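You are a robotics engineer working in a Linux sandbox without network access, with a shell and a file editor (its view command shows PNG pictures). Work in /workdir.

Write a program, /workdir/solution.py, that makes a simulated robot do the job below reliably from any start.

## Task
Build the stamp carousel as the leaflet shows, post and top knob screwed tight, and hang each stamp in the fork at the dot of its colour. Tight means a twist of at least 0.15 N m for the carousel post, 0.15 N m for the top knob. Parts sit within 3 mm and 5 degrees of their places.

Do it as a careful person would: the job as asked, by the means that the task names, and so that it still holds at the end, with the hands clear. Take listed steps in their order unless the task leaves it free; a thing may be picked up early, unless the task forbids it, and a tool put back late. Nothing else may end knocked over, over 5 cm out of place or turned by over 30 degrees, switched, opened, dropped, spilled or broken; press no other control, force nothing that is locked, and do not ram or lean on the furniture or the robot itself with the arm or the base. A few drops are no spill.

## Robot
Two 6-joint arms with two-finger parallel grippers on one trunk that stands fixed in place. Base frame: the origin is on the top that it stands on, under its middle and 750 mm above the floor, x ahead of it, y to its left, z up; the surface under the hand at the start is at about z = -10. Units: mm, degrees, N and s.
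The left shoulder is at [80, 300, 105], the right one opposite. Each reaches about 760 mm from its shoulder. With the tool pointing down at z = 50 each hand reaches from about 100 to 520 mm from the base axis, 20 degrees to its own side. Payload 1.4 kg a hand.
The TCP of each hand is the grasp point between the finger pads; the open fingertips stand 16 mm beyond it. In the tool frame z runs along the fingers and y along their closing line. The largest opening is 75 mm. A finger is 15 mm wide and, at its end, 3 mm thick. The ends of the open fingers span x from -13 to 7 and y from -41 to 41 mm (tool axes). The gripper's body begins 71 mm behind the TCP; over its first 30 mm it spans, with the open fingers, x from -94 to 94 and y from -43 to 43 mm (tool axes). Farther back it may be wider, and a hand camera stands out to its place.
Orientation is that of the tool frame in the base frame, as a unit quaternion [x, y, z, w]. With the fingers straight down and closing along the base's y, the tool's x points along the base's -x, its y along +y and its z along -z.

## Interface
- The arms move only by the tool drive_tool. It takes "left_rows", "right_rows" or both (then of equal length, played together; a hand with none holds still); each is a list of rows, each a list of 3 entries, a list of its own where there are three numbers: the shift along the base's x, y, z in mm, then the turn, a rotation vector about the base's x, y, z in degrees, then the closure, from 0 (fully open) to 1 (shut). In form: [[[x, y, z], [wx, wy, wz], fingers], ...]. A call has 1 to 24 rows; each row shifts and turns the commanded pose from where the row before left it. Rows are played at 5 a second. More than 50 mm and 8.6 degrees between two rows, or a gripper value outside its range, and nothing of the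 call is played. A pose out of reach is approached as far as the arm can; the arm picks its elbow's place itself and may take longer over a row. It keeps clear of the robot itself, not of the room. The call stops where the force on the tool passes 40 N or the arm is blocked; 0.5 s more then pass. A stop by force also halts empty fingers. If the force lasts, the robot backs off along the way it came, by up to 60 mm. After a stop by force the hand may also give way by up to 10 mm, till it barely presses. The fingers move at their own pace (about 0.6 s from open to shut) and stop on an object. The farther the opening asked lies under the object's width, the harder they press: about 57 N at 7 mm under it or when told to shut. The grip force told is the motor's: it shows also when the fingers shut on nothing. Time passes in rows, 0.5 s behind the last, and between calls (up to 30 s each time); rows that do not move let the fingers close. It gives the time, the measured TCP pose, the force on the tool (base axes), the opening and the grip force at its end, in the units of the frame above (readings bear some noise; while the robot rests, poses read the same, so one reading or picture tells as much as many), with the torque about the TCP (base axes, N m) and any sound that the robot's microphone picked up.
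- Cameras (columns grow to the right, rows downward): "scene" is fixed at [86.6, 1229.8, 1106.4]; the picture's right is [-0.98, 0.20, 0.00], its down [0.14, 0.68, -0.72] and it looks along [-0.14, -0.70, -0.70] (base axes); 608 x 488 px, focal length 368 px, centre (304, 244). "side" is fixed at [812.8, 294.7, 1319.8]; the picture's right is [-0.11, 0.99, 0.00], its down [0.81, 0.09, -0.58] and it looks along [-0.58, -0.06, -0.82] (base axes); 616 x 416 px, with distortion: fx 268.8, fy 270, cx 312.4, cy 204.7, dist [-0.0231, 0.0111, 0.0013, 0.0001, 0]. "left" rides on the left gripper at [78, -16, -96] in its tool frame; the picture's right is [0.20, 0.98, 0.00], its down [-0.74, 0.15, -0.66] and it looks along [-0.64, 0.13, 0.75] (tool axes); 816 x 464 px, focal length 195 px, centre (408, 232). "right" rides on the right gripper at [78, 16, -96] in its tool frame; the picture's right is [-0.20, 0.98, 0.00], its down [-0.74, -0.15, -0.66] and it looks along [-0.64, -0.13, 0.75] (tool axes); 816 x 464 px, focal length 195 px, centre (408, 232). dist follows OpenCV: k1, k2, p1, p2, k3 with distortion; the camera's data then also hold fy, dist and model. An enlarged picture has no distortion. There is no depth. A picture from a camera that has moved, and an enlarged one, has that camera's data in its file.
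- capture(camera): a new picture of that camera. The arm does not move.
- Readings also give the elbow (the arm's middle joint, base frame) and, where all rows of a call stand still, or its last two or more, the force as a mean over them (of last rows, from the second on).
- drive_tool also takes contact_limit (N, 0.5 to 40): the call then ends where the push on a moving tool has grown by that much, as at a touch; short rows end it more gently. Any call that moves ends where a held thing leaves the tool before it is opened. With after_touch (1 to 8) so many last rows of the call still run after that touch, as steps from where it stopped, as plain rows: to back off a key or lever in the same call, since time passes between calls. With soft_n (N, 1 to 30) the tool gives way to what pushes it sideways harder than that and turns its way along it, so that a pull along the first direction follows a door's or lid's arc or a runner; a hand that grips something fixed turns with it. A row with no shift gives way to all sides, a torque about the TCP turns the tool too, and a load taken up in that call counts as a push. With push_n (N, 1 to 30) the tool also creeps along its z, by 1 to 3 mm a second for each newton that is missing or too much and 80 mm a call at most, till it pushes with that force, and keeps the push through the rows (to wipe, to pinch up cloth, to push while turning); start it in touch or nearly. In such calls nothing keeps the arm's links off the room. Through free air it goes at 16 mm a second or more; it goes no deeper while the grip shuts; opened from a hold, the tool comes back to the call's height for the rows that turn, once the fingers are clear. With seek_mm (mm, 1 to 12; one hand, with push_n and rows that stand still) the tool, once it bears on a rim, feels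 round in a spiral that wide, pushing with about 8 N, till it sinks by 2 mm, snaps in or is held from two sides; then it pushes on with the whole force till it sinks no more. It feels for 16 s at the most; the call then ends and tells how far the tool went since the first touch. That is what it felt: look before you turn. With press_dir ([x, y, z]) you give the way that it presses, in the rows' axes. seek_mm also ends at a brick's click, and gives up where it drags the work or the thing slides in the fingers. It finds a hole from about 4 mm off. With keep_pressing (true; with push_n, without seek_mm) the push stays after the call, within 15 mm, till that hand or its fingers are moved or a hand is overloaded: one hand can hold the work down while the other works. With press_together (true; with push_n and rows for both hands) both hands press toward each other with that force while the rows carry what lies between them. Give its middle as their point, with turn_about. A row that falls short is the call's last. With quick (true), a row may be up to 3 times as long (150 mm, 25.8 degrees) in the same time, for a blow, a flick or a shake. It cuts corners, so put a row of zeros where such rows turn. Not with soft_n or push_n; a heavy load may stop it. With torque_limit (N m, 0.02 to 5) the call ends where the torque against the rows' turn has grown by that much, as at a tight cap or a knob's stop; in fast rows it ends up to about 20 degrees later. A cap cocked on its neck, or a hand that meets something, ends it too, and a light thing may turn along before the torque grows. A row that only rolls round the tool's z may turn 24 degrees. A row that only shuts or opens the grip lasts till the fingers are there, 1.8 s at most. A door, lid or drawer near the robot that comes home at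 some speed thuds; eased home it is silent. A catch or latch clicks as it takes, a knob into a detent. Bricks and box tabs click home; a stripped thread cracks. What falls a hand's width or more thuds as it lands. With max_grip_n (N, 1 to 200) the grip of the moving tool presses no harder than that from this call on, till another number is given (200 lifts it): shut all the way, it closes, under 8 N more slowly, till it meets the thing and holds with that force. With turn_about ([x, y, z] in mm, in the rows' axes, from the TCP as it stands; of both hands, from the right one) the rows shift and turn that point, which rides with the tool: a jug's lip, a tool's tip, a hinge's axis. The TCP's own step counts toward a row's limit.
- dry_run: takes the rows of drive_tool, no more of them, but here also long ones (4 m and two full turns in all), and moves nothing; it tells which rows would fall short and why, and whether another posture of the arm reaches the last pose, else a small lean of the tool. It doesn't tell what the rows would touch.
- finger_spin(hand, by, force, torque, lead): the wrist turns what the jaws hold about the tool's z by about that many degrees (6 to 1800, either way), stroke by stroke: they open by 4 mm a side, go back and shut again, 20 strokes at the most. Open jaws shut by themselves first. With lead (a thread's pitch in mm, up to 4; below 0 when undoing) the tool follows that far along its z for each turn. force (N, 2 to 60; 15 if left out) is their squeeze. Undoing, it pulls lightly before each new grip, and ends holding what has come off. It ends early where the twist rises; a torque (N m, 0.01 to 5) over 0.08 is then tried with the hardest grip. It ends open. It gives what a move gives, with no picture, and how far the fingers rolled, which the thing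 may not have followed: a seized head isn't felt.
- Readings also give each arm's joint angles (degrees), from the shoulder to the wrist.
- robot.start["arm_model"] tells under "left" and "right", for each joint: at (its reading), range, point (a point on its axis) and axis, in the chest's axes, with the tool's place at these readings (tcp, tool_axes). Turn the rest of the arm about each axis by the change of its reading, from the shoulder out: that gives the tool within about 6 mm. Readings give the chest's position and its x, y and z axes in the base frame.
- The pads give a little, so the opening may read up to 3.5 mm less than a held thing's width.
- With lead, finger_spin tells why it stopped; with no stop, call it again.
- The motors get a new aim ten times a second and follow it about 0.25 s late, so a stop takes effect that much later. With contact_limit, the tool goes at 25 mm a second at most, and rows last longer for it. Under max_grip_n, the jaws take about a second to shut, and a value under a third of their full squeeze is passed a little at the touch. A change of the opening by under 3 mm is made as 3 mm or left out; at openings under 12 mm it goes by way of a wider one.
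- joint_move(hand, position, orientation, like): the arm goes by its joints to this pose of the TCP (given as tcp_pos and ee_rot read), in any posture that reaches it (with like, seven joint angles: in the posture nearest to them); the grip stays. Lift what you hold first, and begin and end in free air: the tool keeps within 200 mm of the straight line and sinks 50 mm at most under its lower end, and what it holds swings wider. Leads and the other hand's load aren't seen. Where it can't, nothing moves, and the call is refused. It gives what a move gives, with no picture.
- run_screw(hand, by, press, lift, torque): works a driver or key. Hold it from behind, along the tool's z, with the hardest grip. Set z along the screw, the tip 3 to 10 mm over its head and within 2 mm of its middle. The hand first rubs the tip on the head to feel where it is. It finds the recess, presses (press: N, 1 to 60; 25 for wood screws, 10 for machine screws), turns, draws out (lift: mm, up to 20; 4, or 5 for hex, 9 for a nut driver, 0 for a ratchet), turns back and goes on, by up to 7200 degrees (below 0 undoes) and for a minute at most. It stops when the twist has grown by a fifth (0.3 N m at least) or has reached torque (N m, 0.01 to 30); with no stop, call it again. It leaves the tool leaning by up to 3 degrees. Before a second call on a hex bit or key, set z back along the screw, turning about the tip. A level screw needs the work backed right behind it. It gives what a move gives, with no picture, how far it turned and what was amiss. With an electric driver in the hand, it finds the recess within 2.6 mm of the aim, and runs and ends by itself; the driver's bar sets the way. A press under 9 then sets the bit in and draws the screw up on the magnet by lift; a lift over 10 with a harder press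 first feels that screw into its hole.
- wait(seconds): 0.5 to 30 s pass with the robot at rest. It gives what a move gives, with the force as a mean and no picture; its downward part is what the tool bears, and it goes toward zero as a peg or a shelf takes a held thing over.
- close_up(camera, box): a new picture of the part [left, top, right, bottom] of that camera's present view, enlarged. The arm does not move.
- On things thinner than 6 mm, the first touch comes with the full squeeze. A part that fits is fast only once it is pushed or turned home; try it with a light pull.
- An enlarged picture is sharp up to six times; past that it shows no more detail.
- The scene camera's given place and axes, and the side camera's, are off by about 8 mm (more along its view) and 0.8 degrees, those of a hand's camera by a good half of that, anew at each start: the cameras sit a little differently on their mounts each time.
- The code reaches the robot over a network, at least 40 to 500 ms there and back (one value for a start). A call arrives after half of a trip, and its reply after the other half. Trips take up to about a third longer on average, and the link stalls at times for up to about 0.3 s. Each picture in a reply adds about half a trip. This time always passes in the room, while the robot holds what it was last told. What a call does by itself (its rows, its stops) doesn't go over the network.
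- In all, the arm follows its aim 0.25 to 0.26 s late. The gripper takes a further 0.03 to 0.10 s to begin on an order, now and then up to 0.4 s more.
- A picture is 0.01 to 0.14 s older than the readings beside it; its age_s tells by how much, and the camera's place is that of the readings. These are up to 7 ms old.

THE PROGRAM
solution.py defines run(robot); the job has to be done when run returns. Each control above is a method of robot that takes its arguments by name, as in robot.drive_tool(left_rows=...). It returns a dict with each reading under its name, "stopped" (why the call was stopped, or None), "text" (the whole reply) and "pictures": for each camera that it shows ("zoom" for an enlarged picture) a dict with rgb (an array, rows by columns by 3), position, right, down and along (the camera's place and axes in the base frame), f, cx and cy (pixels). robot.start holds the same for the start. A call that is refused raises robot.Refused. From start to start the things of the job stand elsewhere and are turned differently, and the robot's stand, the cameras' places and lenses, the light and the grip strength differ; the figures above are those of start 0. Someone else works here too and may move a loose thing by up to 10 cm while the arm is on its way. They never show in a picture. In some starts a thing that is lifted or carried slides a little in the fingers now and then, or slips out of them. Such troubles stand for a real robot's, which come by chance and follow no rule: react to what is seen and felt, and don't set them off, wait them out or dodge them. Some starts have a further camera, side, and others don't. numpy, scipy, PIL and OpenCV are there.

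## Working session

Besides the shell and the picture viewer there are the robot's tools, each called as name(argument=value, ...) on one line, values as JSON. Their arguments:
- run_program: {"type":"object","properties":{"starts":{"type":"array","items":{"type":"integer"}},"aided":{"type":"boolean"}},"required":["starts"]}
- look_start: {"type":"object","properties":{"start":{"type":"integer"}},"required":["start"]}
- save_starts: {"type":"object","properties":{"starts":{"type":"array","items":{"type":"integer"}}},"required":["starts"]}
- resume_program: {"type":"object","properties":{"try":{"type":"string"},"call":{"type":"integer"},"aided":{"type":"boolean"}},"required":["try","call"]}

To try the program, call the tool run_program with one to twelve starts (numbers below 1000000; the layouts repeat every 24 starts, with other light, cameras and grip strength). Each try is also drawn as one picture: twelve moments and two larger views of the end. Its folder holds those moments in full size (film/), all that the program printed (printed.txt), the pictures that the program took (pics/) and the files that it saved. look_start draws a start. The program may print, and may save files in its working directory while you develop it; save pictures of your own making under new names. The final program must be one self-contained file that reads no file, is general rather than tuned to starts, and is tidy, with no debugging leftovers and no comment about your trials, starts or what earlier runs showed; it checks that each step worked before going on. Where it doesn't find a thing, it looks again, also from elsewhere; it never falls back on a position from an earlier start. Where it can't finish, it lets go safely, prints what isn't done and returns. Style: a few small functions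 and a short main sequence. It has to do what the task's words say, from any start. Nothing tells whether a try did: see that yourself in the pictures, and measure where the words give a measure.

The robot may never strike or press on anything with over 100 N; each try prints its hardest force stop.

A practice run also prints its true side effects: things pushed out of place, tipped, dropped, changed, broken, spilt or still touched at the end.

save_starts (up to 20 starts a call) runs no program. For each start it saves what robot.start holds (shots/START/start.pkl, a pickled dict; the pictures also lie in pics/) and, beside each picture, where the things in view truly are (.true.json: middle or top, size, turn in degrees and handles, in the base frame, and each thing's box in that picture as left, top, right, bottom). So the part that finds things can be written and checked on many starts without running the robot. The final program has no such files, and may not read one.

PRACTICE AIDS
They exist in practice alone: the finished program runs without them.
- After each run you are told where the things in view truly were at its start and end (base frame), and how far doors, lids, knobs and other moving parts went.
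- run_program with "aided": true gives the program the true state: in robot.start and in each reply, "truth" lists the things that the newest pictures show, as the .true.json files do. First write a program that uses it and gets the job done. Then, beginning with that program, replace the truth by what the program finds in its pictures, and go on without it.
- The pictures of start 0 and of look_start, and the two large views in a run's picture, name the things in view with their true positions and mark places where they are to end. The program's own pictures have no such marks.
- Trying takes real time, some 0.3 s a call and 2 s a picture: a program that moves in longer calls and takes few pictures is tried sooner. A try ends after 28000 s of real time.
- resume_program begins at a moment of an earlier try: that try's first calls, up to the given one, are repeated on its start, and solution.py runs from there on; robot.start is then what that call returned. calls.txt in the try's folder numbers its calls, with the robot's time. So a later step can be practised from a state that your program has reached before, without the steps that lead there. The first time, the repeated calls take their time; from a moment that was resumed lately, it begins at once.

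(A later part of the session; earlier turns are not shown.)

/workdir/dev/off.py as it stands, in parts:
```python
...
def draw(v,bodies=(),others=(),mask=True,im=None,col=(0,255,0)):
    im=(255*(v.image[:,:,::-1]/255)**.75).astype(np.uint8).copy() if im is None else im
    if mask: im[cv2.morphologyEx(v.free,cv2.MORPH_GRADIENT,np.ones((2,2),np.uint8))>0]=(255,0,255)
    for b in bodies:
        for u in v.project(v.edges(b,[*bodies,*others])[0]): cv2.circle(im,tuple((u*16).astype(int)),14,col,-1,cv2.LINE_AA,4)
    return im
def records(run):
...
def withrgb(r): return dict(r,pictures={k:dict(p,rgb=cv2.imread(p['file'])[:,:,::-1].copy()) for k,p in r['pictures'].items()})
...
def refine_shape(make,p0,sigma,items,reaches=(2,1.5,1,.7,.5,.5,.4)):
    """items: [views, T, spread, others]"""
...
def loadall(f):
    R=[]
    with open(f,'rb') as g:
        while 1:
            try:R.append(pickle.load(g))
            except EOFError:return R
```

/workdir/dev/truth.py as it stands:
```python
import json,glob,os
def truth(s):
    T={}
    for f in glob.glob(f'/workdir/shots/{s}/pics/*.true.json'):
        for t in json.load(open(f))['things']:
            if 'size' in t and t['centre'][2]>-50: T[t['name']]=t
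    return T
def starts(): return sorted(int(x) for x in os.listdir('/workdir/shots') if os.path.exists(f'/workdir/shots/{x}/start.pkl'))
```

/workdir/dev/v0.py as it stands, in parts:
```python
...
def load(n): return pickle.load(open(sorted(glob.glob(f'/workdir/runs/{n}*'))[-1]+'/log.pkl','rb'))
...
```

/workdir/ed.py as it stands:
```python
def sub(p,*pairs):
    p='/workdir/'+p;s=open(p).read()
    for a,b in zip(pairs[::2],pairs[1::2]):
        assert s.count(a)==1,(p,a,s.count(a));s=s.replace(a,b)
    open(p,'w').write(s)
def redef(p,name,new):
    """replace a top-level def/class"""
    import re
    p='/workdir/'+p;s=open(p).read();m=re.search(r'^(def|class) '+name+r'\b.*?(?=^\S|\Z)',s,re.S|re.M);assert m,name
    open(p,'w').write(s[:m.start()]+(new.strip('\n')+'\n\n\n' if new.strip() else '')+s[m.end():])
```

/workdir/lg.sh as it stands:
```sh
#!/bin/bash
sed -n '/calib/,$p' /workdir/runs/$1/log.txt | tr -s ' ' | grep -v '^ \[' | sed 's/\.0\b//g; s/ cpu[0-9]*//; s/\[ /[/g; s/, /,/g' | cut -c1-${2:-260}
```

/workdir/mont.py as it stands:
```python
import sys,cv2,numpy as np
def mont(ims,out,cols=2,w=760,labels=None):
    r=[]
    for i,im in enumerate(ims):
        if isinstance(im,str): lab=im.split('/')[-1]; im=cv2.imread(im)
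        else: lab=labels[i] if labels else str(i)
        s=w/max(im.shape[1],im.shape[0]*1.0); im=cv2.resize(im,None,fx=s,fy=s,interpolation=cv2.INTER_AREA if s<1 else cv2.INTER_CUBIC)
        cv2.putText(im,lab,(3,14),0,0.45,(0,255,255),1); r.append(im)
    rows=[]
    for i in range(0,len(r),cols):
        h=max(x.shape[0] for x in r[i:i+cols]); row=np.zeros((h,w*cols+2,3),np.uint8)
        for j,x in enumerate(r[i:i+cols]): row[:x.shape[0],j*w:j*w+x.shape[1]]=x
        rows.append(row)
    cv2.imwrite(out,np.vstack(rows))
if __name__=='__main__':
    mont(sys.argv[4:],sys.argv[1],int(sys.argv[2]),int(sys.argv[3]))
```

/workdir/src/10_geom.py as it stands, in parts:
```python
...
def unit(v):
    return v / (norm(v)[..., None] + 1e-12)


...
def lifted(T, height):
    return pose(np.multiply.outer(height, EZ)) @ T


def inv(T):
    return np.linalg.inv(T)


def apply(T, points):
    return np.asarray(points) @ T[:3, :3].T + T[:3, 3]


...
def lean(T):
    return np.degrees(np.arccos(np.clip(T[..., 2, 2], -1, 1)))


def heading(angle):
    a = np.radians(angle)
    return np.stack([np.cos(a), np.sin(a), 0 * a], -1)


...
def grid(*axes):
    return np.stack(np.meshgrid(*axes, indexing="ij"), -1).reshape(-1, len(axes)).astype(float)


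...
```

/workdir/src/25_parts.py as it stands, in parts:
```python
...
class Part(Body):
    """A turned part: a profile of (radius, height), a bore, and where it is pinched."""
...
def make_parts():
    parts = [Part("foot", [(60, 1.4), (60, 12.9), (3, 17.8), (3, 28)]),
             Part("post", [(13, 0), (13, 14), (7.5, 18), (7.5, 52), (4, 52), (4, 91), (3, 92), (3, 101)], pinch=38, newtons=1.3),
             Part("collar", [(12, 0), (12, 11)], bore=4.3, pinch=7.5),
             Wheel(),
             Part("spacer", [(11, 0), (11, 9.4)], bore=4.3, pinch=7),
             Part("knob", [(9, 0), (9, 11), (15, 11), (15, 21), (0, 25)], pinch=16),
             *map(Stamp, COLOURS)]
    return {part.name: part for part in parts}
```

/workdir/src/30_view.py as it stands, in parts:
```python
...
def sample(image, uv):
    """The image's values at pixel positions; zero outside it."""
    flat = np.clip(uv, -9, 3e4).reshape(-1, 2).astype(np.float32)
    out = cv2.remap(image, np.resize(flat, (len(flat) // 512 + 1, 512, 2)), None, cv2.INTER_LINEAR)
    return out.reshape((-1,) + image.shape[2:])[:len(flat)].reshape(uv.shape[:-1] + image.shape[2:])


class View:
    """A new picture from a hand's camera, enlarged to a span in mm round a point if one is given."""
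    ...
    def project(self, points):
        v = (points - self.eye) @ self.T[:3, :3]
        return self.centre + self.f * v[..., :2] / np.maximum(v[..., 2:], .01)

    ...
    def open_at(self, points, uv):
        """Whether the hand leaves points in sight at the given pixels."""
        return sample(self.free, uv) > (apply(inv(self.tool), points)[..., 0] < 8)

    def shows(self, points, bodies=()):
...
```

View /workdir/pics/m.png

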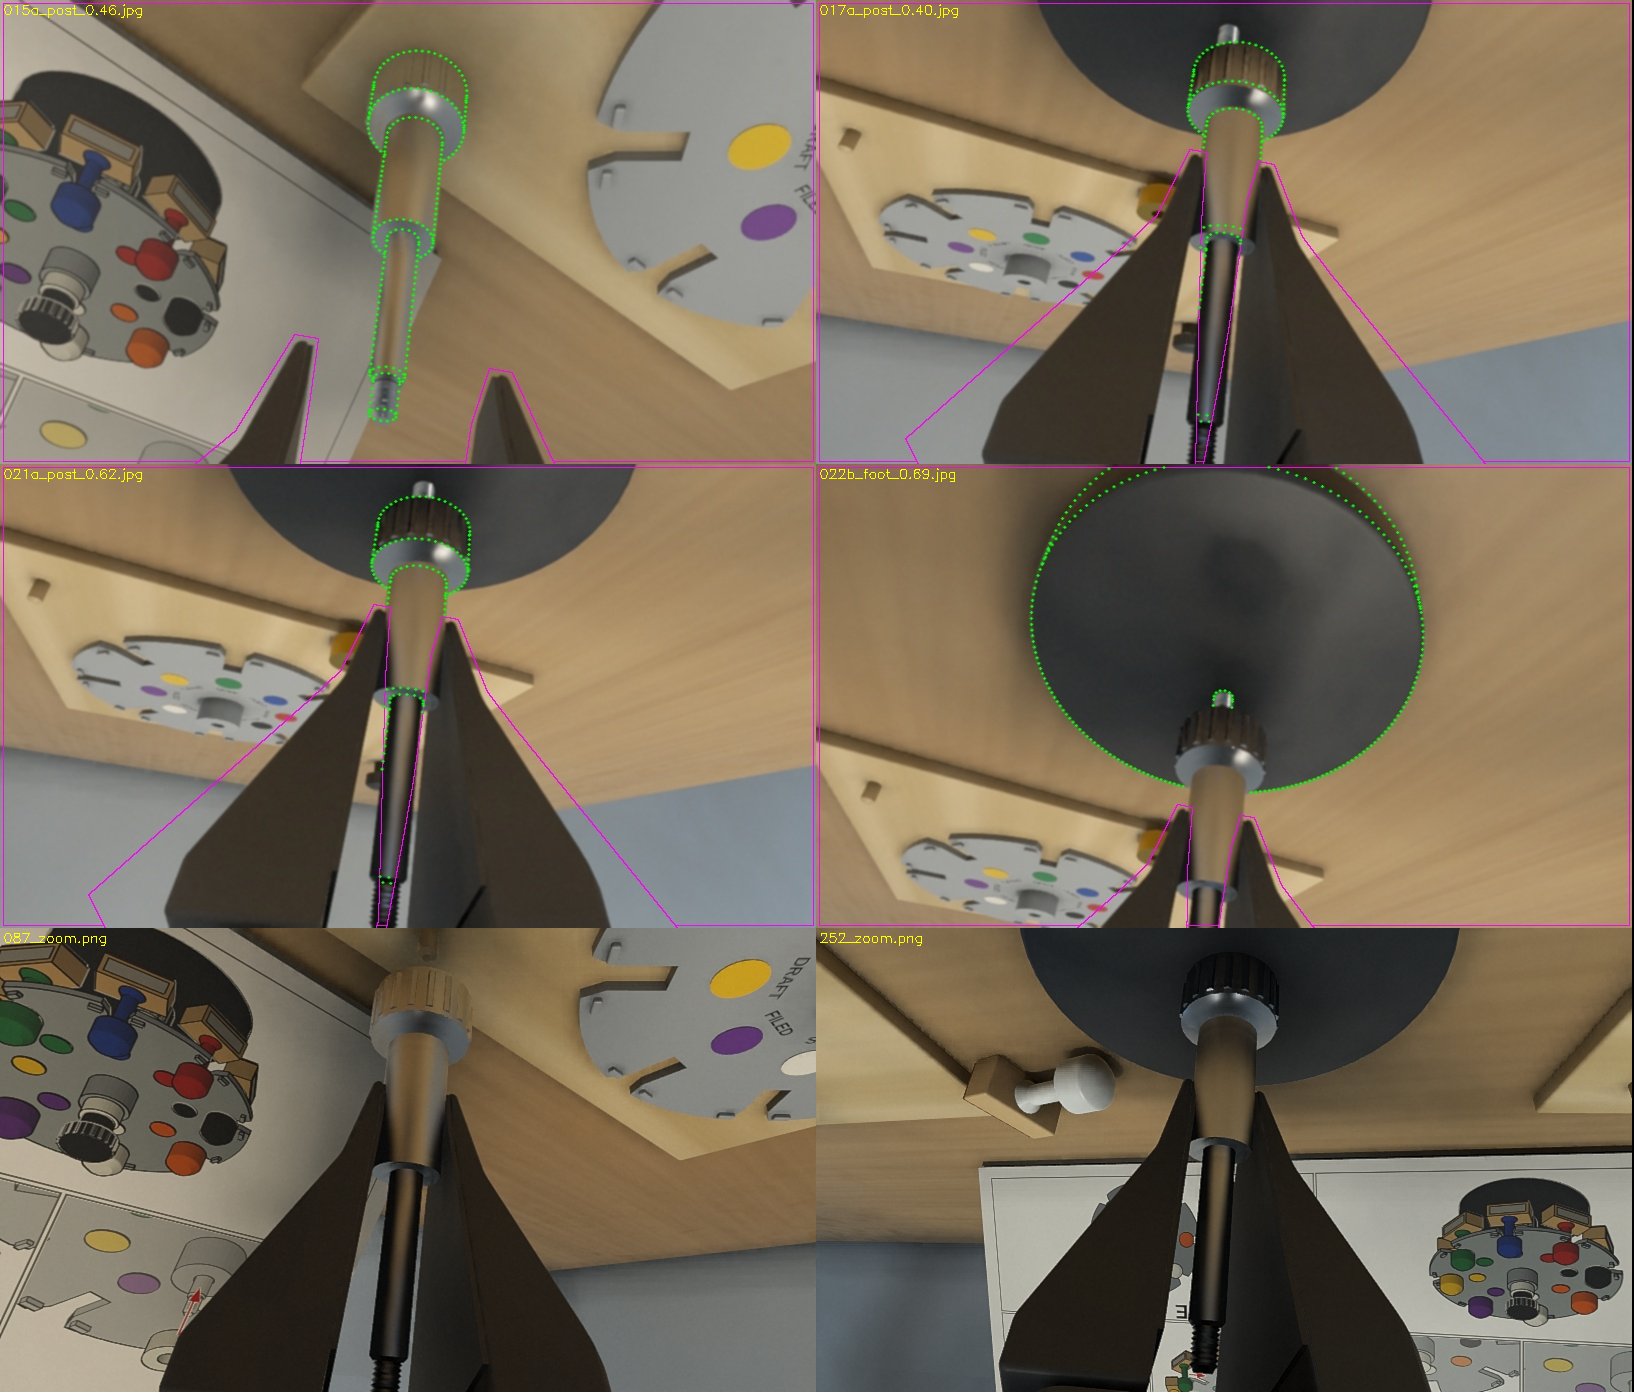

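```bash
cd /workdir && python3 - <<'E'
from ed import *
sub('src/30_view.py','''        return sample(self.free, uv) > (apply(inv(self.tool), points)[..., 0] < 8)
''','''        points, eye = apply(inv(self.tool), points), apply(inv(self.tool), self.eye)
        exits = points + (eye - points) * (5 - points[..., :1]) / (eye[0] - points[..., :1] + 1e-9)
        between = (np.maximum(abs(points), abs(exits))[..., 1] < self.gap / 2 + 1) & (exits[..., 2] > -60)
        return sample(self.free, uv) > ((points[..., 0] < 8) & ~between)
''')
E
cd dev; cat > c2.py <<'E'
from off import *
from truth import *
import collections
S=collections.defaultdict(list)
for s in starts():
    T=truth(s)
    if 'carousel foot' not in T: continue
    z0=T['carousel foot']['foot_top_z'][0]
    for n,t in T.items():
        if t['tilt']<1:S[n].append([*t['size'],t['foot_top_z'][0]-z0,t['foot_top_z'][1]-t['foot_top_z'][0]])
for n,v in S.items():
    v=np.array(v)
    if len(v)>8:print(n,len(v),v[:,:3].mean(0),np.unique(v[:,3],return_counts=True),v[:,4].mean().round(2))
print(truth(0)['carousel post'],truth(0)['stamp wheel'])
E
python3 c2.py | tr -s ' '
```

```text
carousel foot 77 [120. 120. 28.] (array([0.]), array([77])) 28.0
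brass collar 65 [24. 24. 11.] (array([0., 8.]), array([23, 42])) 11.0
blue copy stamp 72 [40. 23. 60.] (array([0., 8.]), array([24, 48])) 60.0
yellow draft stamp 75 [40. 23. 60.] (array([0., 8.]), array([ 4, 71])) 60.0
purple filed stamp 65 [40. 23. 60.] (array([8.]), array([65])) 60.0
white sent stamp 70 [40. 23. 60.] (array([0., 8.]), array([26, 44])) 60.0
orange void stamp 61 [40. 23. 60.] (array([0., 8.]), array([49, 12])) 60.0
black checked stamp 74 [40. 23. 60.] (array([0., 8.]), array([30, 44])) 60.0
stamp wheel 77 [177. 177. 19.] (array([8.]), array([77])) 19.0
nylon spacer 65 [22. 22. 9.] (array([0., 8.]), array([38, 27])) 9.38
top knob 75 [30. 30. 25.] (array([0., 8.]), array([41, 34])) 25.0
carousel parts board 70 [230. 270. 19.] (array([0.]), array([70])) 19.0
carousel leaflet 38 [420. 193. 265.] (array([0.]), array([38])) 265.29
red urgent stamp 72 [40. 23. 60.] (array([0., 8.]), array([ 5, 67])) 60.0
green paid stamp 70 [40. 23. 60.] (array([8.]), array([70])) 60.0
stamp board 55 [150. 250. 8.] (array([0.]), array([55])) 8.0
carousel post 48 [ 26. 26. 101.] (array([8.]), array([48])) 101.33
{'name': 'carousel post', 'centre': [517.0, 150.0, -1.0], 'size': [26.0, 26.0, 101.0], 'yaw': 77.0, 'tilt': 97, 'foot_top_z': [-23.0, 21.0], 'box': [286, 192, 310, 239]} {'name': 'stamp wheel', 'centre': [558.0, 337.0, 8.0], 'size': [177.0, 177.0, 19.0], 'yaw': -140.0, 'tilt': 0, 'foot_top_z': [-2.0, 17.0], 'box': [364, 219, 455, 298]}
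```

```bash
cd /workdir/dev && cat >> off.py <<'E'
class FixedArm:
    def __init__(s,pic,T,tool,gap):s.robot=s;s.name='x';s.pic=pic;s.motors=s.play=None;s.gap=gap;s.camera=inv(tool)@T;s.t=tool
    def capture(s,camera):return {'pictures':{'x':s.pic}}
    def tool_at(s,*a):return s.t
_RC={}
def view_of(run,n,T,tool,gap):
    if run not in _RC:_RC[run]={x[0]:x[3] for x in records(run)}
    return View(FixedArm(list(withrgb(_RC[run][n])['pictures'].values())[0],T,tool,gap))
def fits_of(runs,name,minshare=0):
    for run in runs:
        for k,bodies,views,share,others in loadall(sorted(glob.glob(f'/workdir/runs/{run}'))[-1]+'/fits.pkl'):
            for n,T in bodies:
                if n.endswith(name) and share>=minshare:
                    P=make_parts();O=[]
                    for m,U in others+bodies:
                        if m in P and m!=n:P[m].T=U;O.append(P[m])
                    yield run,k,[view_of(run,*v) for v in views[-2:]],T,O
def crop(v,b,im,m=1.25):
    u=v.project(apply(b.T,grid(*b.bounds.T)));c=(u.min(0)+u.max(0))/2;h=int(np.ptp(u,axis=0).max()/2*m)
    return cv2.getRectSubPix(im,(2*h,2*h),tuple(map(float,c)))
E
cat > c3.py <<'E'
from off import *
runs=['012_start16','013_start7','013_start12']
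it=[[v,T,(3,3,3,3,3,.01),O] for r,k,v,T,O in fits_of(runs,'post')]
mk=lambda p:Part('post',[(p[0],p[1]),(p[0],p[2]),(p[3],p[4]),(p[3],p[5]),(4,p[5]),(4,p[6]),(p[7],p[6]),(p[7],101.3)])
p=refine_shape(mk,[12.7,0,14,7.5,18,52,91,2.9],[.3,.3,1,.3,1,1,1,.2],it,(2,1.5,1,.7,.5,.5,.4))
o=[]
for v,T,_,O in it[::3]:b=mk(p);b.T=T;o.append(crop(v[0],b,draw(v[0],[b],mask=False),1))
print([round(float(lean(x[1])),1) for x in it])
it=[[v,T,(20,20,20,1,1,.01),O] for r,k,v,T,O in fits_of(runs,'foot',.6)]
mk=lambda p:Part('foot',[(60,0),(60,p[0]),(p[1],p[2]),(3,p[3]),(3,28)])
p=refine_shape(mk,[12,58,14,16],[2,2,2,2],it,(1.5,1,.7,.5,.5,.4))
for v,T,_,O in it[1::6][:4]:b=mk(p);b.T=T;v[0].image=255*(v[0].image/255)**.7;o.append(crop(v[0],b,draw(v[0],[],mask=False),.8))
mont(o[:4]+o[-4:],'/workdir/pics/m.png',4,450)
E
python3 c3.py
```

```text
shape [13.21 -0.39 13.67  8.1  16.7  52.12 92.23  2.98] +- [0.03 0.22 0.19 0.02 0.19 0.12 0.08 0.03] share 0.72 14
[0.5, 1.5, 1.0, 0.5, 0.2, 0.4, 0.7, 4.5, 4.8, 1.2, 0.4, 1.0, 0.6, 0.8]
shape [10.96 58.93 13.11 16.32] +- [0.05 0.01 0.05 0.12] share 0.67 33
```

View /workdir/pics/m.png

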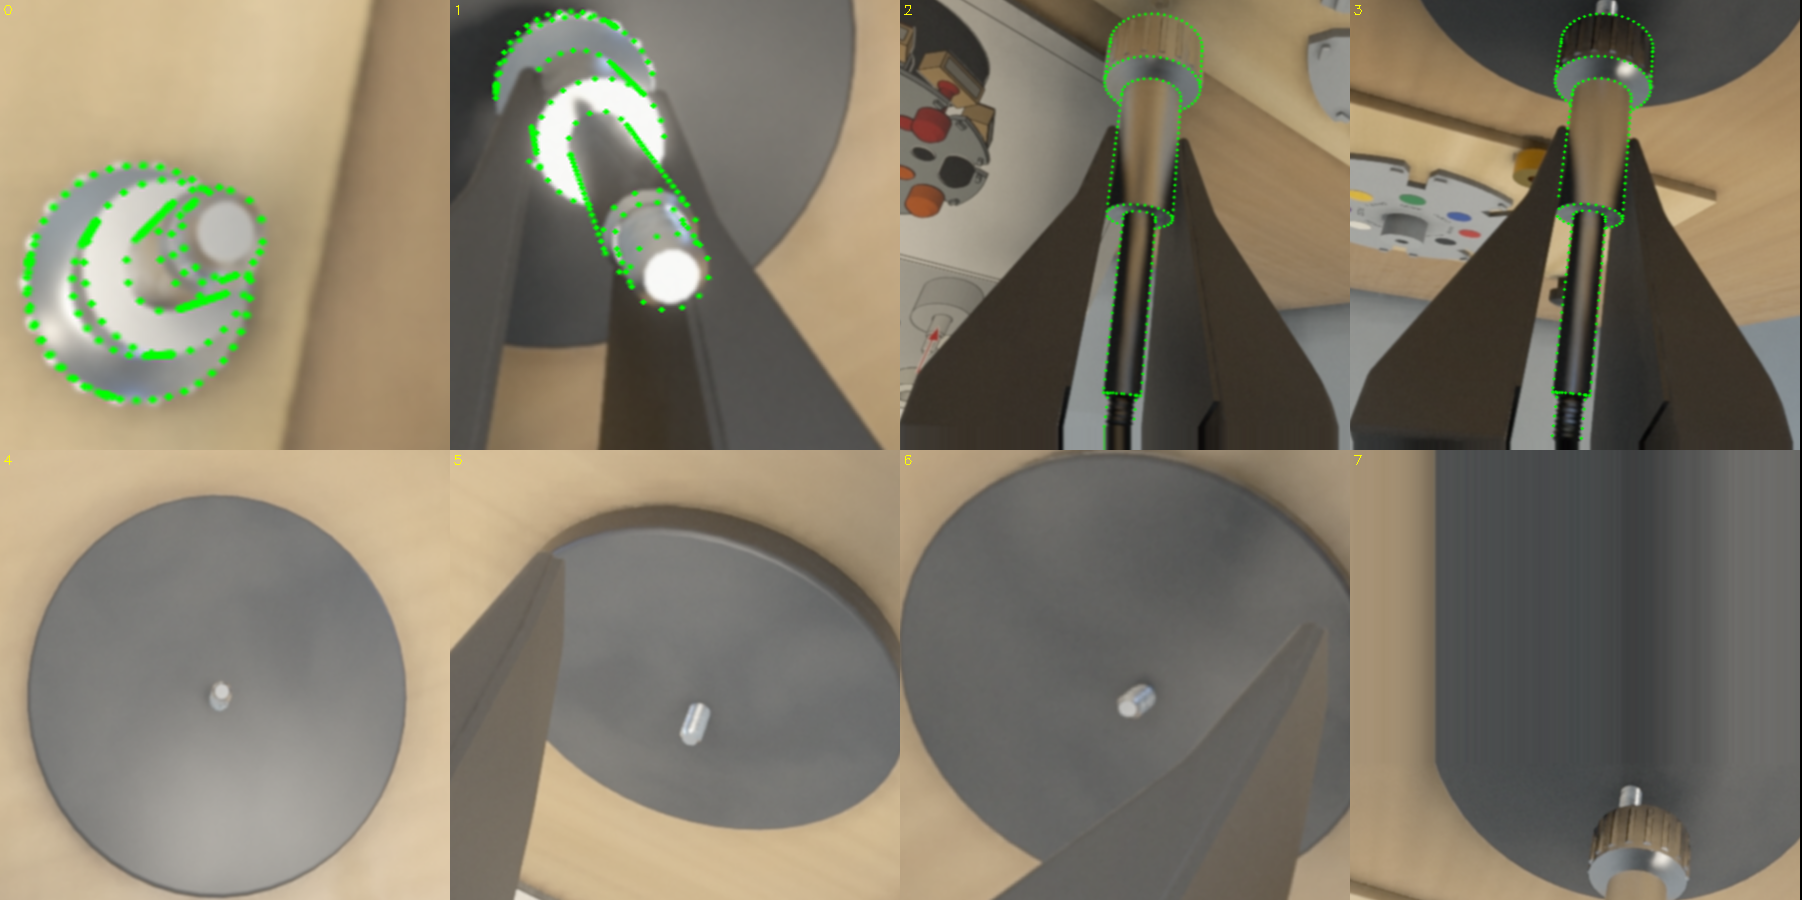

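```bash
cd /workdir/dev && cat > c3.py <<'E'
from off import *
runs=['012_start16','013_start7','013_start12']
it=[[v,T,(3,3,3,3,3,.01),O] for r,k,v,T,O in fits_of(runs,'post')]
mk=lambda p:Part('post',[(p[0],p[1]),(p[0],p[2]),(8,p[3]),(8,p[4]),(4,p[4]),(4,p[5]),(2.9,p[5]),(2.9,100.6),(p[6],101.3)])
p=refine_shape(mk,[13,0,14,17,52,92,2.3],[.3,.3,1,1,1,1,.2],it,(1.5,1,.7,.5,.5,.4))
it=[[v,lifted(T,-2.5),(20,20,20,1,1,.01),O] for r,k,v,T,O in fits_of(runs,'foot',.6)]
mk=lambda p:Part('foot',[(60,p[0]),(60,p[1]),(p[2],16),(3,p[3]),(3,p[4]-.7),(2.3,p[4])])
p=refine_shape(mk,[2.5,14,58.7,16.1,28],[2,2,2,2,2],it,(2,1.5,1.5,1,.7,.5,.5,.4));o=[]
for v,T,_,O in it[1::3][:8]:b=mk(p);b.T=T;v[0].image=255*(v[0].image/255)**.7;o.append(crop(v[0],b,draw(v[0],[b],mask=False),.8))
mont(o,'/workdir/pics/m.png',4,450)
E
python3 c3.py
```

```text
shape [13.13 -0.29 13.65 16.6  51.78 91.63  2.01] +- [0.03 0.19 0.15 0.16 0.1  0.07 0.03] share 0.71 14
shape [ 4.25 15.94 59.96 20.05 31.34] +- [0.05 0.02 0.01 0.14 0.07] share 0.78 33
```

View /workdir/pics/m.png

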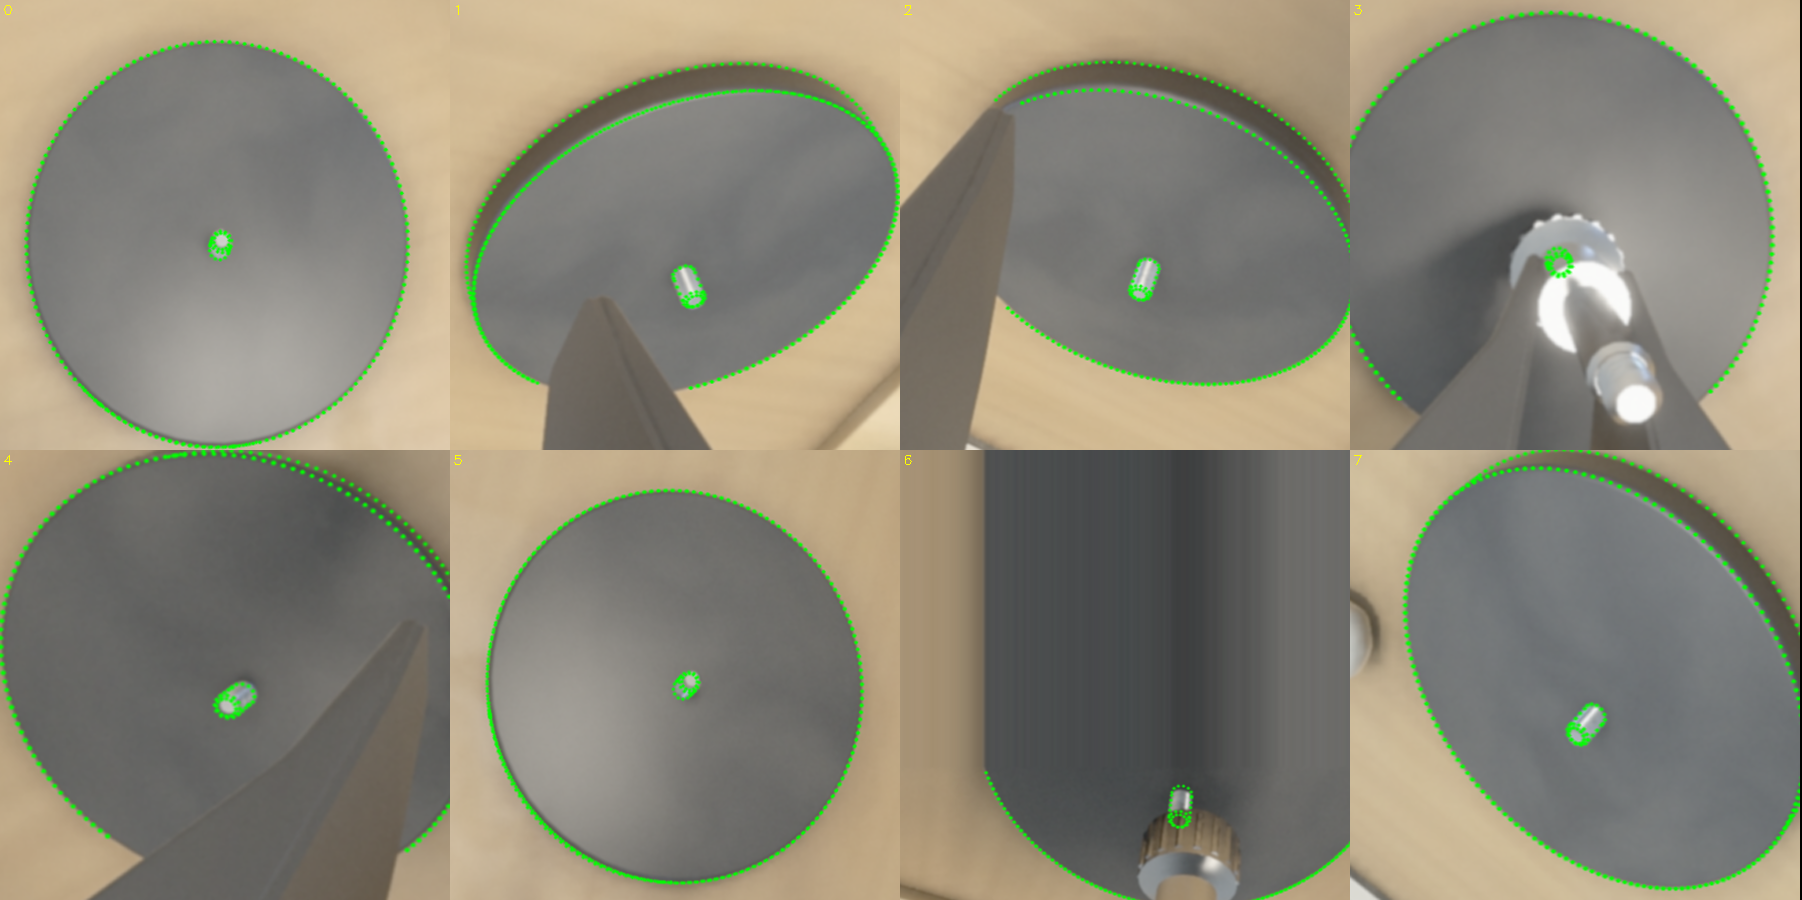

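```bash
cd /workdir && python3 - <<'E'
from ed import *
sub('src/25_parts.py','[(60, 1.4), (60, 12.9), (3, 17.8), (3, 28)]','[(60, .3), (60, 12), (3, 16), (3, 26.9), (2.1, 27.8)]',
'[(13, 0), (13, 14), (7.5, 18), (7.5, 52), (4, 52), (4, 91), (3, 92), (3, 101)], pinch=38, newtons=1.3)',
'''[(13.1, 0), (13.1, 14), (8, 17), (8, 52), (4, 52), (4, 91.9), (2.9, 91.9),
                           (2.9, 100.5), (2, 101.3)], pinch=38, newtons=1.3)''')
E
cd dev; cat > c4.py <<'E'
from off import *
from truth import *
out={1:[],-1:[]}
for s in starts():
    st=pickle.load(open(f'/workdir/shots/{s}/start.pkl','rb'))
    for cam in ('left','right'):
        p=st['pictures'][cam]
        for t in json.load(open(f'/workdir/shots/{s}/pics/000_{cam}.true.json'))['things']:
            if t['name'].endswith('stamp') and t.get('tilt',9)<2 and 'box' in t and t['size'][2]==60:
                d=p['position']-np.array(t['centre']);f=unit(d)@heading(t['yaw']+90);b=t['box']
                if abs(f)>.35 and b[0]>3 and b[1]>3 and b[2]<812:
                    out[int(np.sign(f))].append(((b[2]-b[0])*(b[3]-b[1]),cv2.getRectSubPix(p['rgb'][:,:,::-1].copy(),(max(b[2]-b[0],b[3]-b[1])+10,)*2,((b[0]+b[2])/2,(b[1]+b[3])/2)),f"{s} {t['name'][:6]} {f:.1f}"))
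o=[x for k in out for x in sorted(out[k],key=lambda x:-x[0])[:16]]
mont([x[1] for x in o],'/workdir/pics/m.png',8,200,[x[2] for x in o])
E
python3 c4.py
```

```text
(no output)
```

View /workdir/pics/m.png

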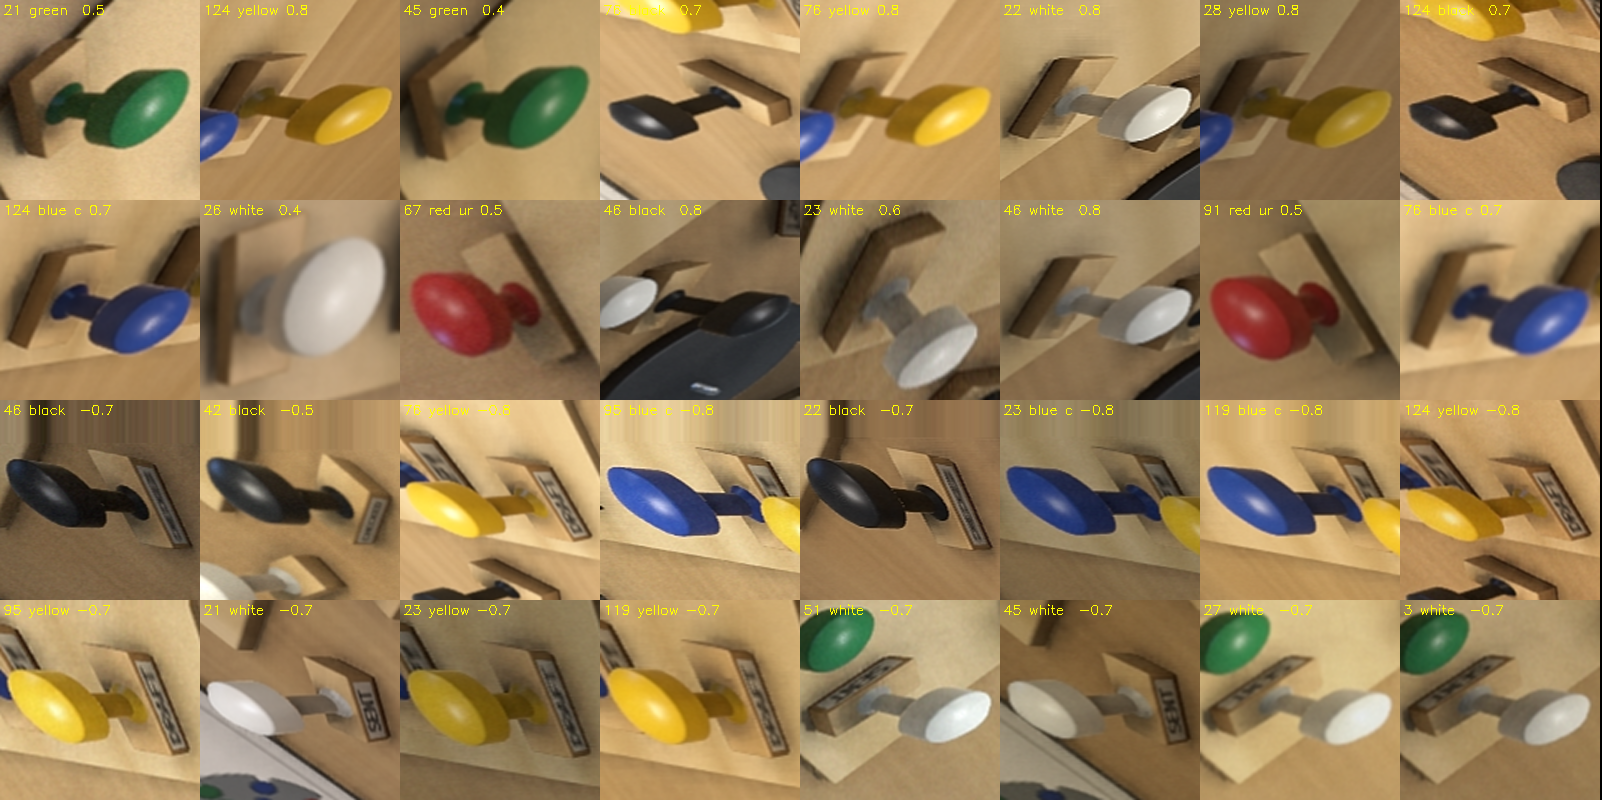

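```bash
cd /workdir; for r in 013_start7 013_start12; do ./lg.sh $r 400 | grep -E 'stroke|tight|turn|down' | sed -E 's/post \[[^]]*\] lean [0-9.]+ //; s/ foot:.*y/ fy/; s/None//' | cut -c1-190 | awk 'NR<7||NR>11'; done
```

```text
[102 143s] down 5 lead [0.53 0.54 0.75 -0.96 -0.45 -0.26] F [-0.4,-1.7,2] [0.12,0.1,-0.04] gap 15.1 52.7 post:[371,164,71] y-61 t1 fy63 t0
[105 146s] down 10 lead [0.38 0.8 0.47 -0.74 0.25 -0.65] F [0.6,-0.4,1.7] [0.06,0.12,-0.05] gap 15.1 53.2 post:[371,164,64] y-61 t1 fy63 t0
[108 149s] down 15 lead [0.42 1.06 0.65 -1.19 0.51 0.02] F [0.6,-3.2,4.4] [0.12,-0.22,-0.01] gap 15.1 52.9 post:[370,164,61] y-61 t0 fy63 t0
[112 156s] turn 165 lead [0.59 1.61 -0.52 0.66 -0.27 1.11] F [-7,-1,1] [0.3,0.07,0.13] gap 15.1 53.1 post:[370,164,61] y134 t0 fy63 t0
[120 173s] stroke 0  lead [0.62 1.03 -1.42 0.99 -0.96 0.86] F [-7.8,-0.4,-0.9] [0.1,-0.01,0.13] gap 15.8 7.8 post:[370,164,60] y-27 t0 fy63 t0
[127 187s] stroke 1  lead [0.69 0.84 -0.92 0.56 -1.09 1.07] F [-7.9,0.2,-0.9] [0.12,-0.07,0.1] gap 15.5 10.2 post:[370,164,60] y170 t0 fy63 t0
[169 276s] stroke 7  lead [0.63 0.76 -0.76 0.36 -0.75 1.15] F [-8.3,0,0.3] [0.12,-0.07,0.15] gap 15.5 9.9 post:[370,164,57] y-43 t0 fy63 t0
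[176 291s] stroke 8  lead [0.81 0.88 -0.64 0.22 -1. 1.19] F [-8.9,-0.2,0.6] [0.1,-0.13,0.15] gap 15.5 10.8 post:[370,164,57] y-44 t0 fy63 t0
[185 309s] stroke 9  lead [0.7 0.93 -0.96 0.6 -0.78 1.38] F [-9,-0.5,0] [0.12,-0.11,0.17] gap 15.5 9.5 post:[370,164,57] y-44 t0 fy63 t0
[194 327s] stroke 10  lead [0.72 0.58 -0.49 0.09 -0.87 1.2 ] F [-8.9,0.1,-2.6] [0.1,-0.18,0.13] gap 15.5 10.5 post:[370,164,57] y-44 t0 fy63 t0
[204 347s] stroke 11  lead [0.78 0.57 -0.65 0.2 -1.04 1.15] F [-9.5,0.3,-0.7] [0.1,-0.17,0.15] gap 15.5 10.1 post:[370,164,57] y-44 t0 fy63 t0
[211 362s] stroke 12  lead [0.72 0.79 -0.75 0.28 -0.58 1.05] F [-8.1,0.3,0.1] [0.08,-0.18,0.15] gap 15.5 10.3 post:[370,164,57] y-44 t0 fy63 t0
[219 378s] stroke 13  lead [0.86 0.65 -0.86 0.44 -1.34 1.29] F [-9.2,0.3,-4] [0.12,-0.18,0.1] gap 15.5 10.4 post:[370,164,57] y-44 t0 fy63 t0
[227 394s] stroke 14  lead [0.83 0.49 -0.62 0.13 -1.33 0.98] F [-9.1,-0.8,0.1] [0.15,-0.23,0.15] gap 15.5 10.4 post:[370,164,57] y-44 t0 fy63 t0
[235 411s] stroke 15  lead [0.76 0.26 -0.35 -0.18 -1.09 0.85] F [-9.2,-0.3,-3.6] [0.14,-0.23,0.17] gap 15.5 10.9 post:[370,164,57] y-45 t0 fy63 t0
[241 419s] tight 2 lead [0.5 0.8 -1.09 1.17 -0.77 2.04] F [-7.5,1.9,0.4] [-0.12,-0.14,0.31] gap 15.1 53 post:[370,164,57] y-45 t0 fy63 t0
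[244 422s] tight 4 lead [0.53 -0.84 0.77 0.21 -0.88 2.29] F [0,-1.7,-0.2] [-0.1,0.04,0.38] gap 15.1 53 post:[370,164,57] y-47 t0 fy63 t0
[247 425s] tight 6 lead [0.59 -0.6 0.43 0.38 -0.97 2.35] F [-1.7,-1.1,-0.4] [-0.19,0.05,0.33] gap 15.1 52.6 post:[370,164,57] y-49 t0 fy63 t0
[250 428s] tight 8 lead [0.38 0.19 -0.63 1.24 -0.57 2.1 ] F [-7.6,-0.3,0.3] [-0.08,-0.1,0.32] gap 15.1 52.9 post:[370,164,57] y-50 t0 fy63 t0
[253 430s] tight 10 lead [0.47 -0.1 -0.4 1.37 -0.82 2.48] F [-5.3,0.9,-0.5] [-0.08,0.01,0.39] gap 15.1 52.9 post:[370,164,57] y-51 t0 fy63 t0
[256 434s] tight 12 lead [0.51 0.41 -0.79 0.81 -0.84 2.24] F [-7,1,0.4] [-0.13,-0.16,0.37] gap 15.1 52.8 post:[370,164,57] y-53 t0 fy63 t0
[259 436s] tight 14 lead [0.51 -0.42 0.07 0.95 -0.91 2.41] F [-4.3,-1.3,0] [-0.07,-0.01,0.4] gap 15.1 53.1 post:[370,164,57] y-54 t0 fy63 t0
[262 439s] tight 16 lead [0.54 -0.15 -0.32 1.25 -1. 2.65] F [-6,-0.4,-0.6] [-0.12,0,0.36] gap 15.1 52.2 post:[370,164,57] y-55 t0 fy63 t0
[80 106s] down 5 lead [0.2 1.09 0.12 -0.77 -0.54 0.02] F [-0.7,0.7,1.5] [0.09,0.09,0.02] gap 15.2 55.9 post:[373,113,74] y-106 t0 fy-59 t0
[83 110s] down 10 lead [0.19 0.99 0.23 -0.77 0.61 0.77] F [0.7,-0.6,2.2] [0,0.08,0.09] gap 15.2 56.2 post:[373,113,69] y-106 t0 fy-59 t0
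[86 113s] down 15 lead [0.15 1.2 0.56 -1.29 0.03 0.54] F [0.9,-2.4,5.4] [-0.21,-0.03,0.08] gap 15.2 55.6 post:[373,113,66] y-105 t0 fy-59 t0
[89 119s] turn 135 lead [0.47 1.83 -0.72 0.64 -0.84 1.46] F [-7.4,1.9,1.6] [0.26,-0.07,0.12] gap 15.2 55.8 post:[373,113,66] y120 t0 fy-59 t0
[95 132s] stroke 0  lead [0.45 1. -1.29 0.58 -0.77 1.08] F [-9,2,0.3] [0.09,-0.09,0.12] gap 15.8 9.1 post:[373,113,66] y-12 t0 fy-59 t0
[102 147s] stroke 1  lead [0.51 1.38 -1.89 1.42 -0.85 1.51] F [-9.7,2.1,-0.5] [0.12,-0.02,0.13] gap 15.5 14.8 post:[373,113,65] y-146 t0 fy-59 t0
[138 229s] stroke 7  lead [0.54 0.8 -0.94 0.15 -1.19 0.68] F [-9.6,2.9,-0.1] [0.08,-0.15,0.11] gap 15.5 16.1 post:[373,113,63] y133 t0 fy-59 t0
[144 242s] stroke 8  lead [0.5 1.21 -1.6 0.94 -1.1 1.09] F [-8.5,2.5,-0.7] [0.19,0,0.12] gap 15.5 16.2 post:[373,114,63] y-3 t0 fy-59 t0
[150 256s] stroke 9  lead [0.73 1.21 -1.56 1.14 -0.55 1.46] F [-9.2,2.2,-0.6] [0.09,-0.08,0.16] gap 15.5 11.6 post:[373,114,62] y-86 t0 fy-59 t0
[156 270s] stroke 10  lead [0.71 1.18 -1.5 1.01 -0.27 1.01] F [-10.5,2.1,0.2] [0.05,-0.15,0.11] gap 15.5 11.2 post:[373,114,62] y-86 t0 fy-59 t0
[162 283s] stroke 11  lead [0.78 1.35 -1.68 1.3 -0.33 1.46] F [-10,1.8,-0.8] [0.07,-0.03,0.15] gap 15.5 10.4 post:[373,114,62] y-86 t0 fy-59 t0
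[168 296s] stroke 12  lead [0.73 1.37 -1.73 1.32 -0.18 1.25] F [-9.2,1.7,0.3] [0.06,0.01,0.13] gap 15.5 10.4 post:[373,114,62] y-86 t0 fy-59 t0
[175 312s] stroke 13  lead [0.88 1.17 -1.57 1.11 -0.68 1.25] F [-9.5,2.1,-0.4] [0.07,-0.08,0.16] gap 15.5 11.6 post:[373,114,62] y-87 t0 fy-59 t0
[182 327s] stroke 14  lead [0.93 1.16 -1.64 1.24 -0.55 1.23] F [-9.6,2.1,0.1] [0.05,-0.11,0.14] gap 15.5 11.2 post:[373,114,62] y-87 t0 fy-59 t0
[189 342s] stroke 15  lead [1.01 1.11 -1.42 1.02 -0.58 1.49] F [-9,2,0.2] [0.08,-0.08,0.17] gap 15.5 10.6 post:[373,114,62] y-87 t0 fy-59 t0
[195 350s] tight 2 lead [0.45 1.15 -1.49 1.07 -0.81 2.3 ] F [-7.2,2.9,0.8] [-0.27,0.17,0.28] gap 15.2 55.4 post:[373,114,62] y-87 t0 fy-59 t0
[198 353s] tight 4 lead [0.43 1.04 -1.32 0.89 -0.82 2.15] F [-7.3,2.4,0] [-0.13,0.2,0.29] gap 15.2 55.9 post:[373,114,62] y-89 t0 fy-59 t0
[201 356s] tight 6 lead [0.45 1.08 -1.44 1.07 -0.94 2.54] F [-6.2,2.6,-0.6] [-0.1,0.31,0.33] gap 15.2 56.5 post:[373,114,62] y-91 t0 fy-59 t0
[204 359s] tight 8 lead [0.39 1.23 -1.58 1.2 -0.82 2.5 ] F [-6.5,1.6,0] [-0.1,0.3,0.3] gap 15.2 56 post:[373,114,62] y-93 t0 fy-59 t0
[207 362s] tight 10 lead [0.41 1.23 -1.57 1.2 -0.87 2.56] F [-5.6,2.6,-0.6] [-0.06,0.3,0.33] gap 15.2 56.1 post:[373,114,62] y-94 t0 fy-59 t0
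[210 364s] tight 12 lead [0.43 1.24 -1.59 1.22 -0.89 2.56] F [-8.1,3.4,-0.6] [-0.07,0.2,0.36] gap 15.2 55.7 post:[373,114,62] y-96 t0 fy-59 t0
[213 367s] tight 14 lead [0.51 1.27 -1.63 1.32 -1.08 2.87] F [-7.1,2,-0.3] [-0.1,0.23,0.35] gap 15.2 56.4 post:[373,114,62] y-98 t0 fy-59 t0
[216 370s] tight 16 lead [0.45 1.27 -1.63 1.31 -0.97 2.81] F [-7.1,3.6,-0.8] [-0.16,0.15,0.36] gap 15.2 55.6 post:[373,114,62] y-100 t0 fy-59 t0
```

```bash
cd /workdir/dev && cat > c2.py <<'E'
from truth import *
known=('carousel','stamp','brass','nylon','top knob')
for s in starts():
    T=truth(s)
    o=[(n,t['centre'],t['size'],t['yaw'],t['foot_top_z']) for n,t in T.items() if (not any(k in n for k in known) and abs(t['centre'][0]-300)<600 and abs(t['centre'][1])<800) or ('leaflet' in n and s in(2,5,1,29,50,53))]
    if o:print(s,o)
E
python3 c2.py | cut -c1-250; cd ..; python3 mont.py pics/m.png 3 600 shots/{2,5,8}/pics/000_scene.png shots/{2,5}/pics/000_right.png shots/6/pics/000_scene.png
```

```text
29 [('carousel leaflet', [513.0, -110.0, 132.0], [420.0, 193.0, 265.0], -89.0, [-1.0, 265.0])]
```

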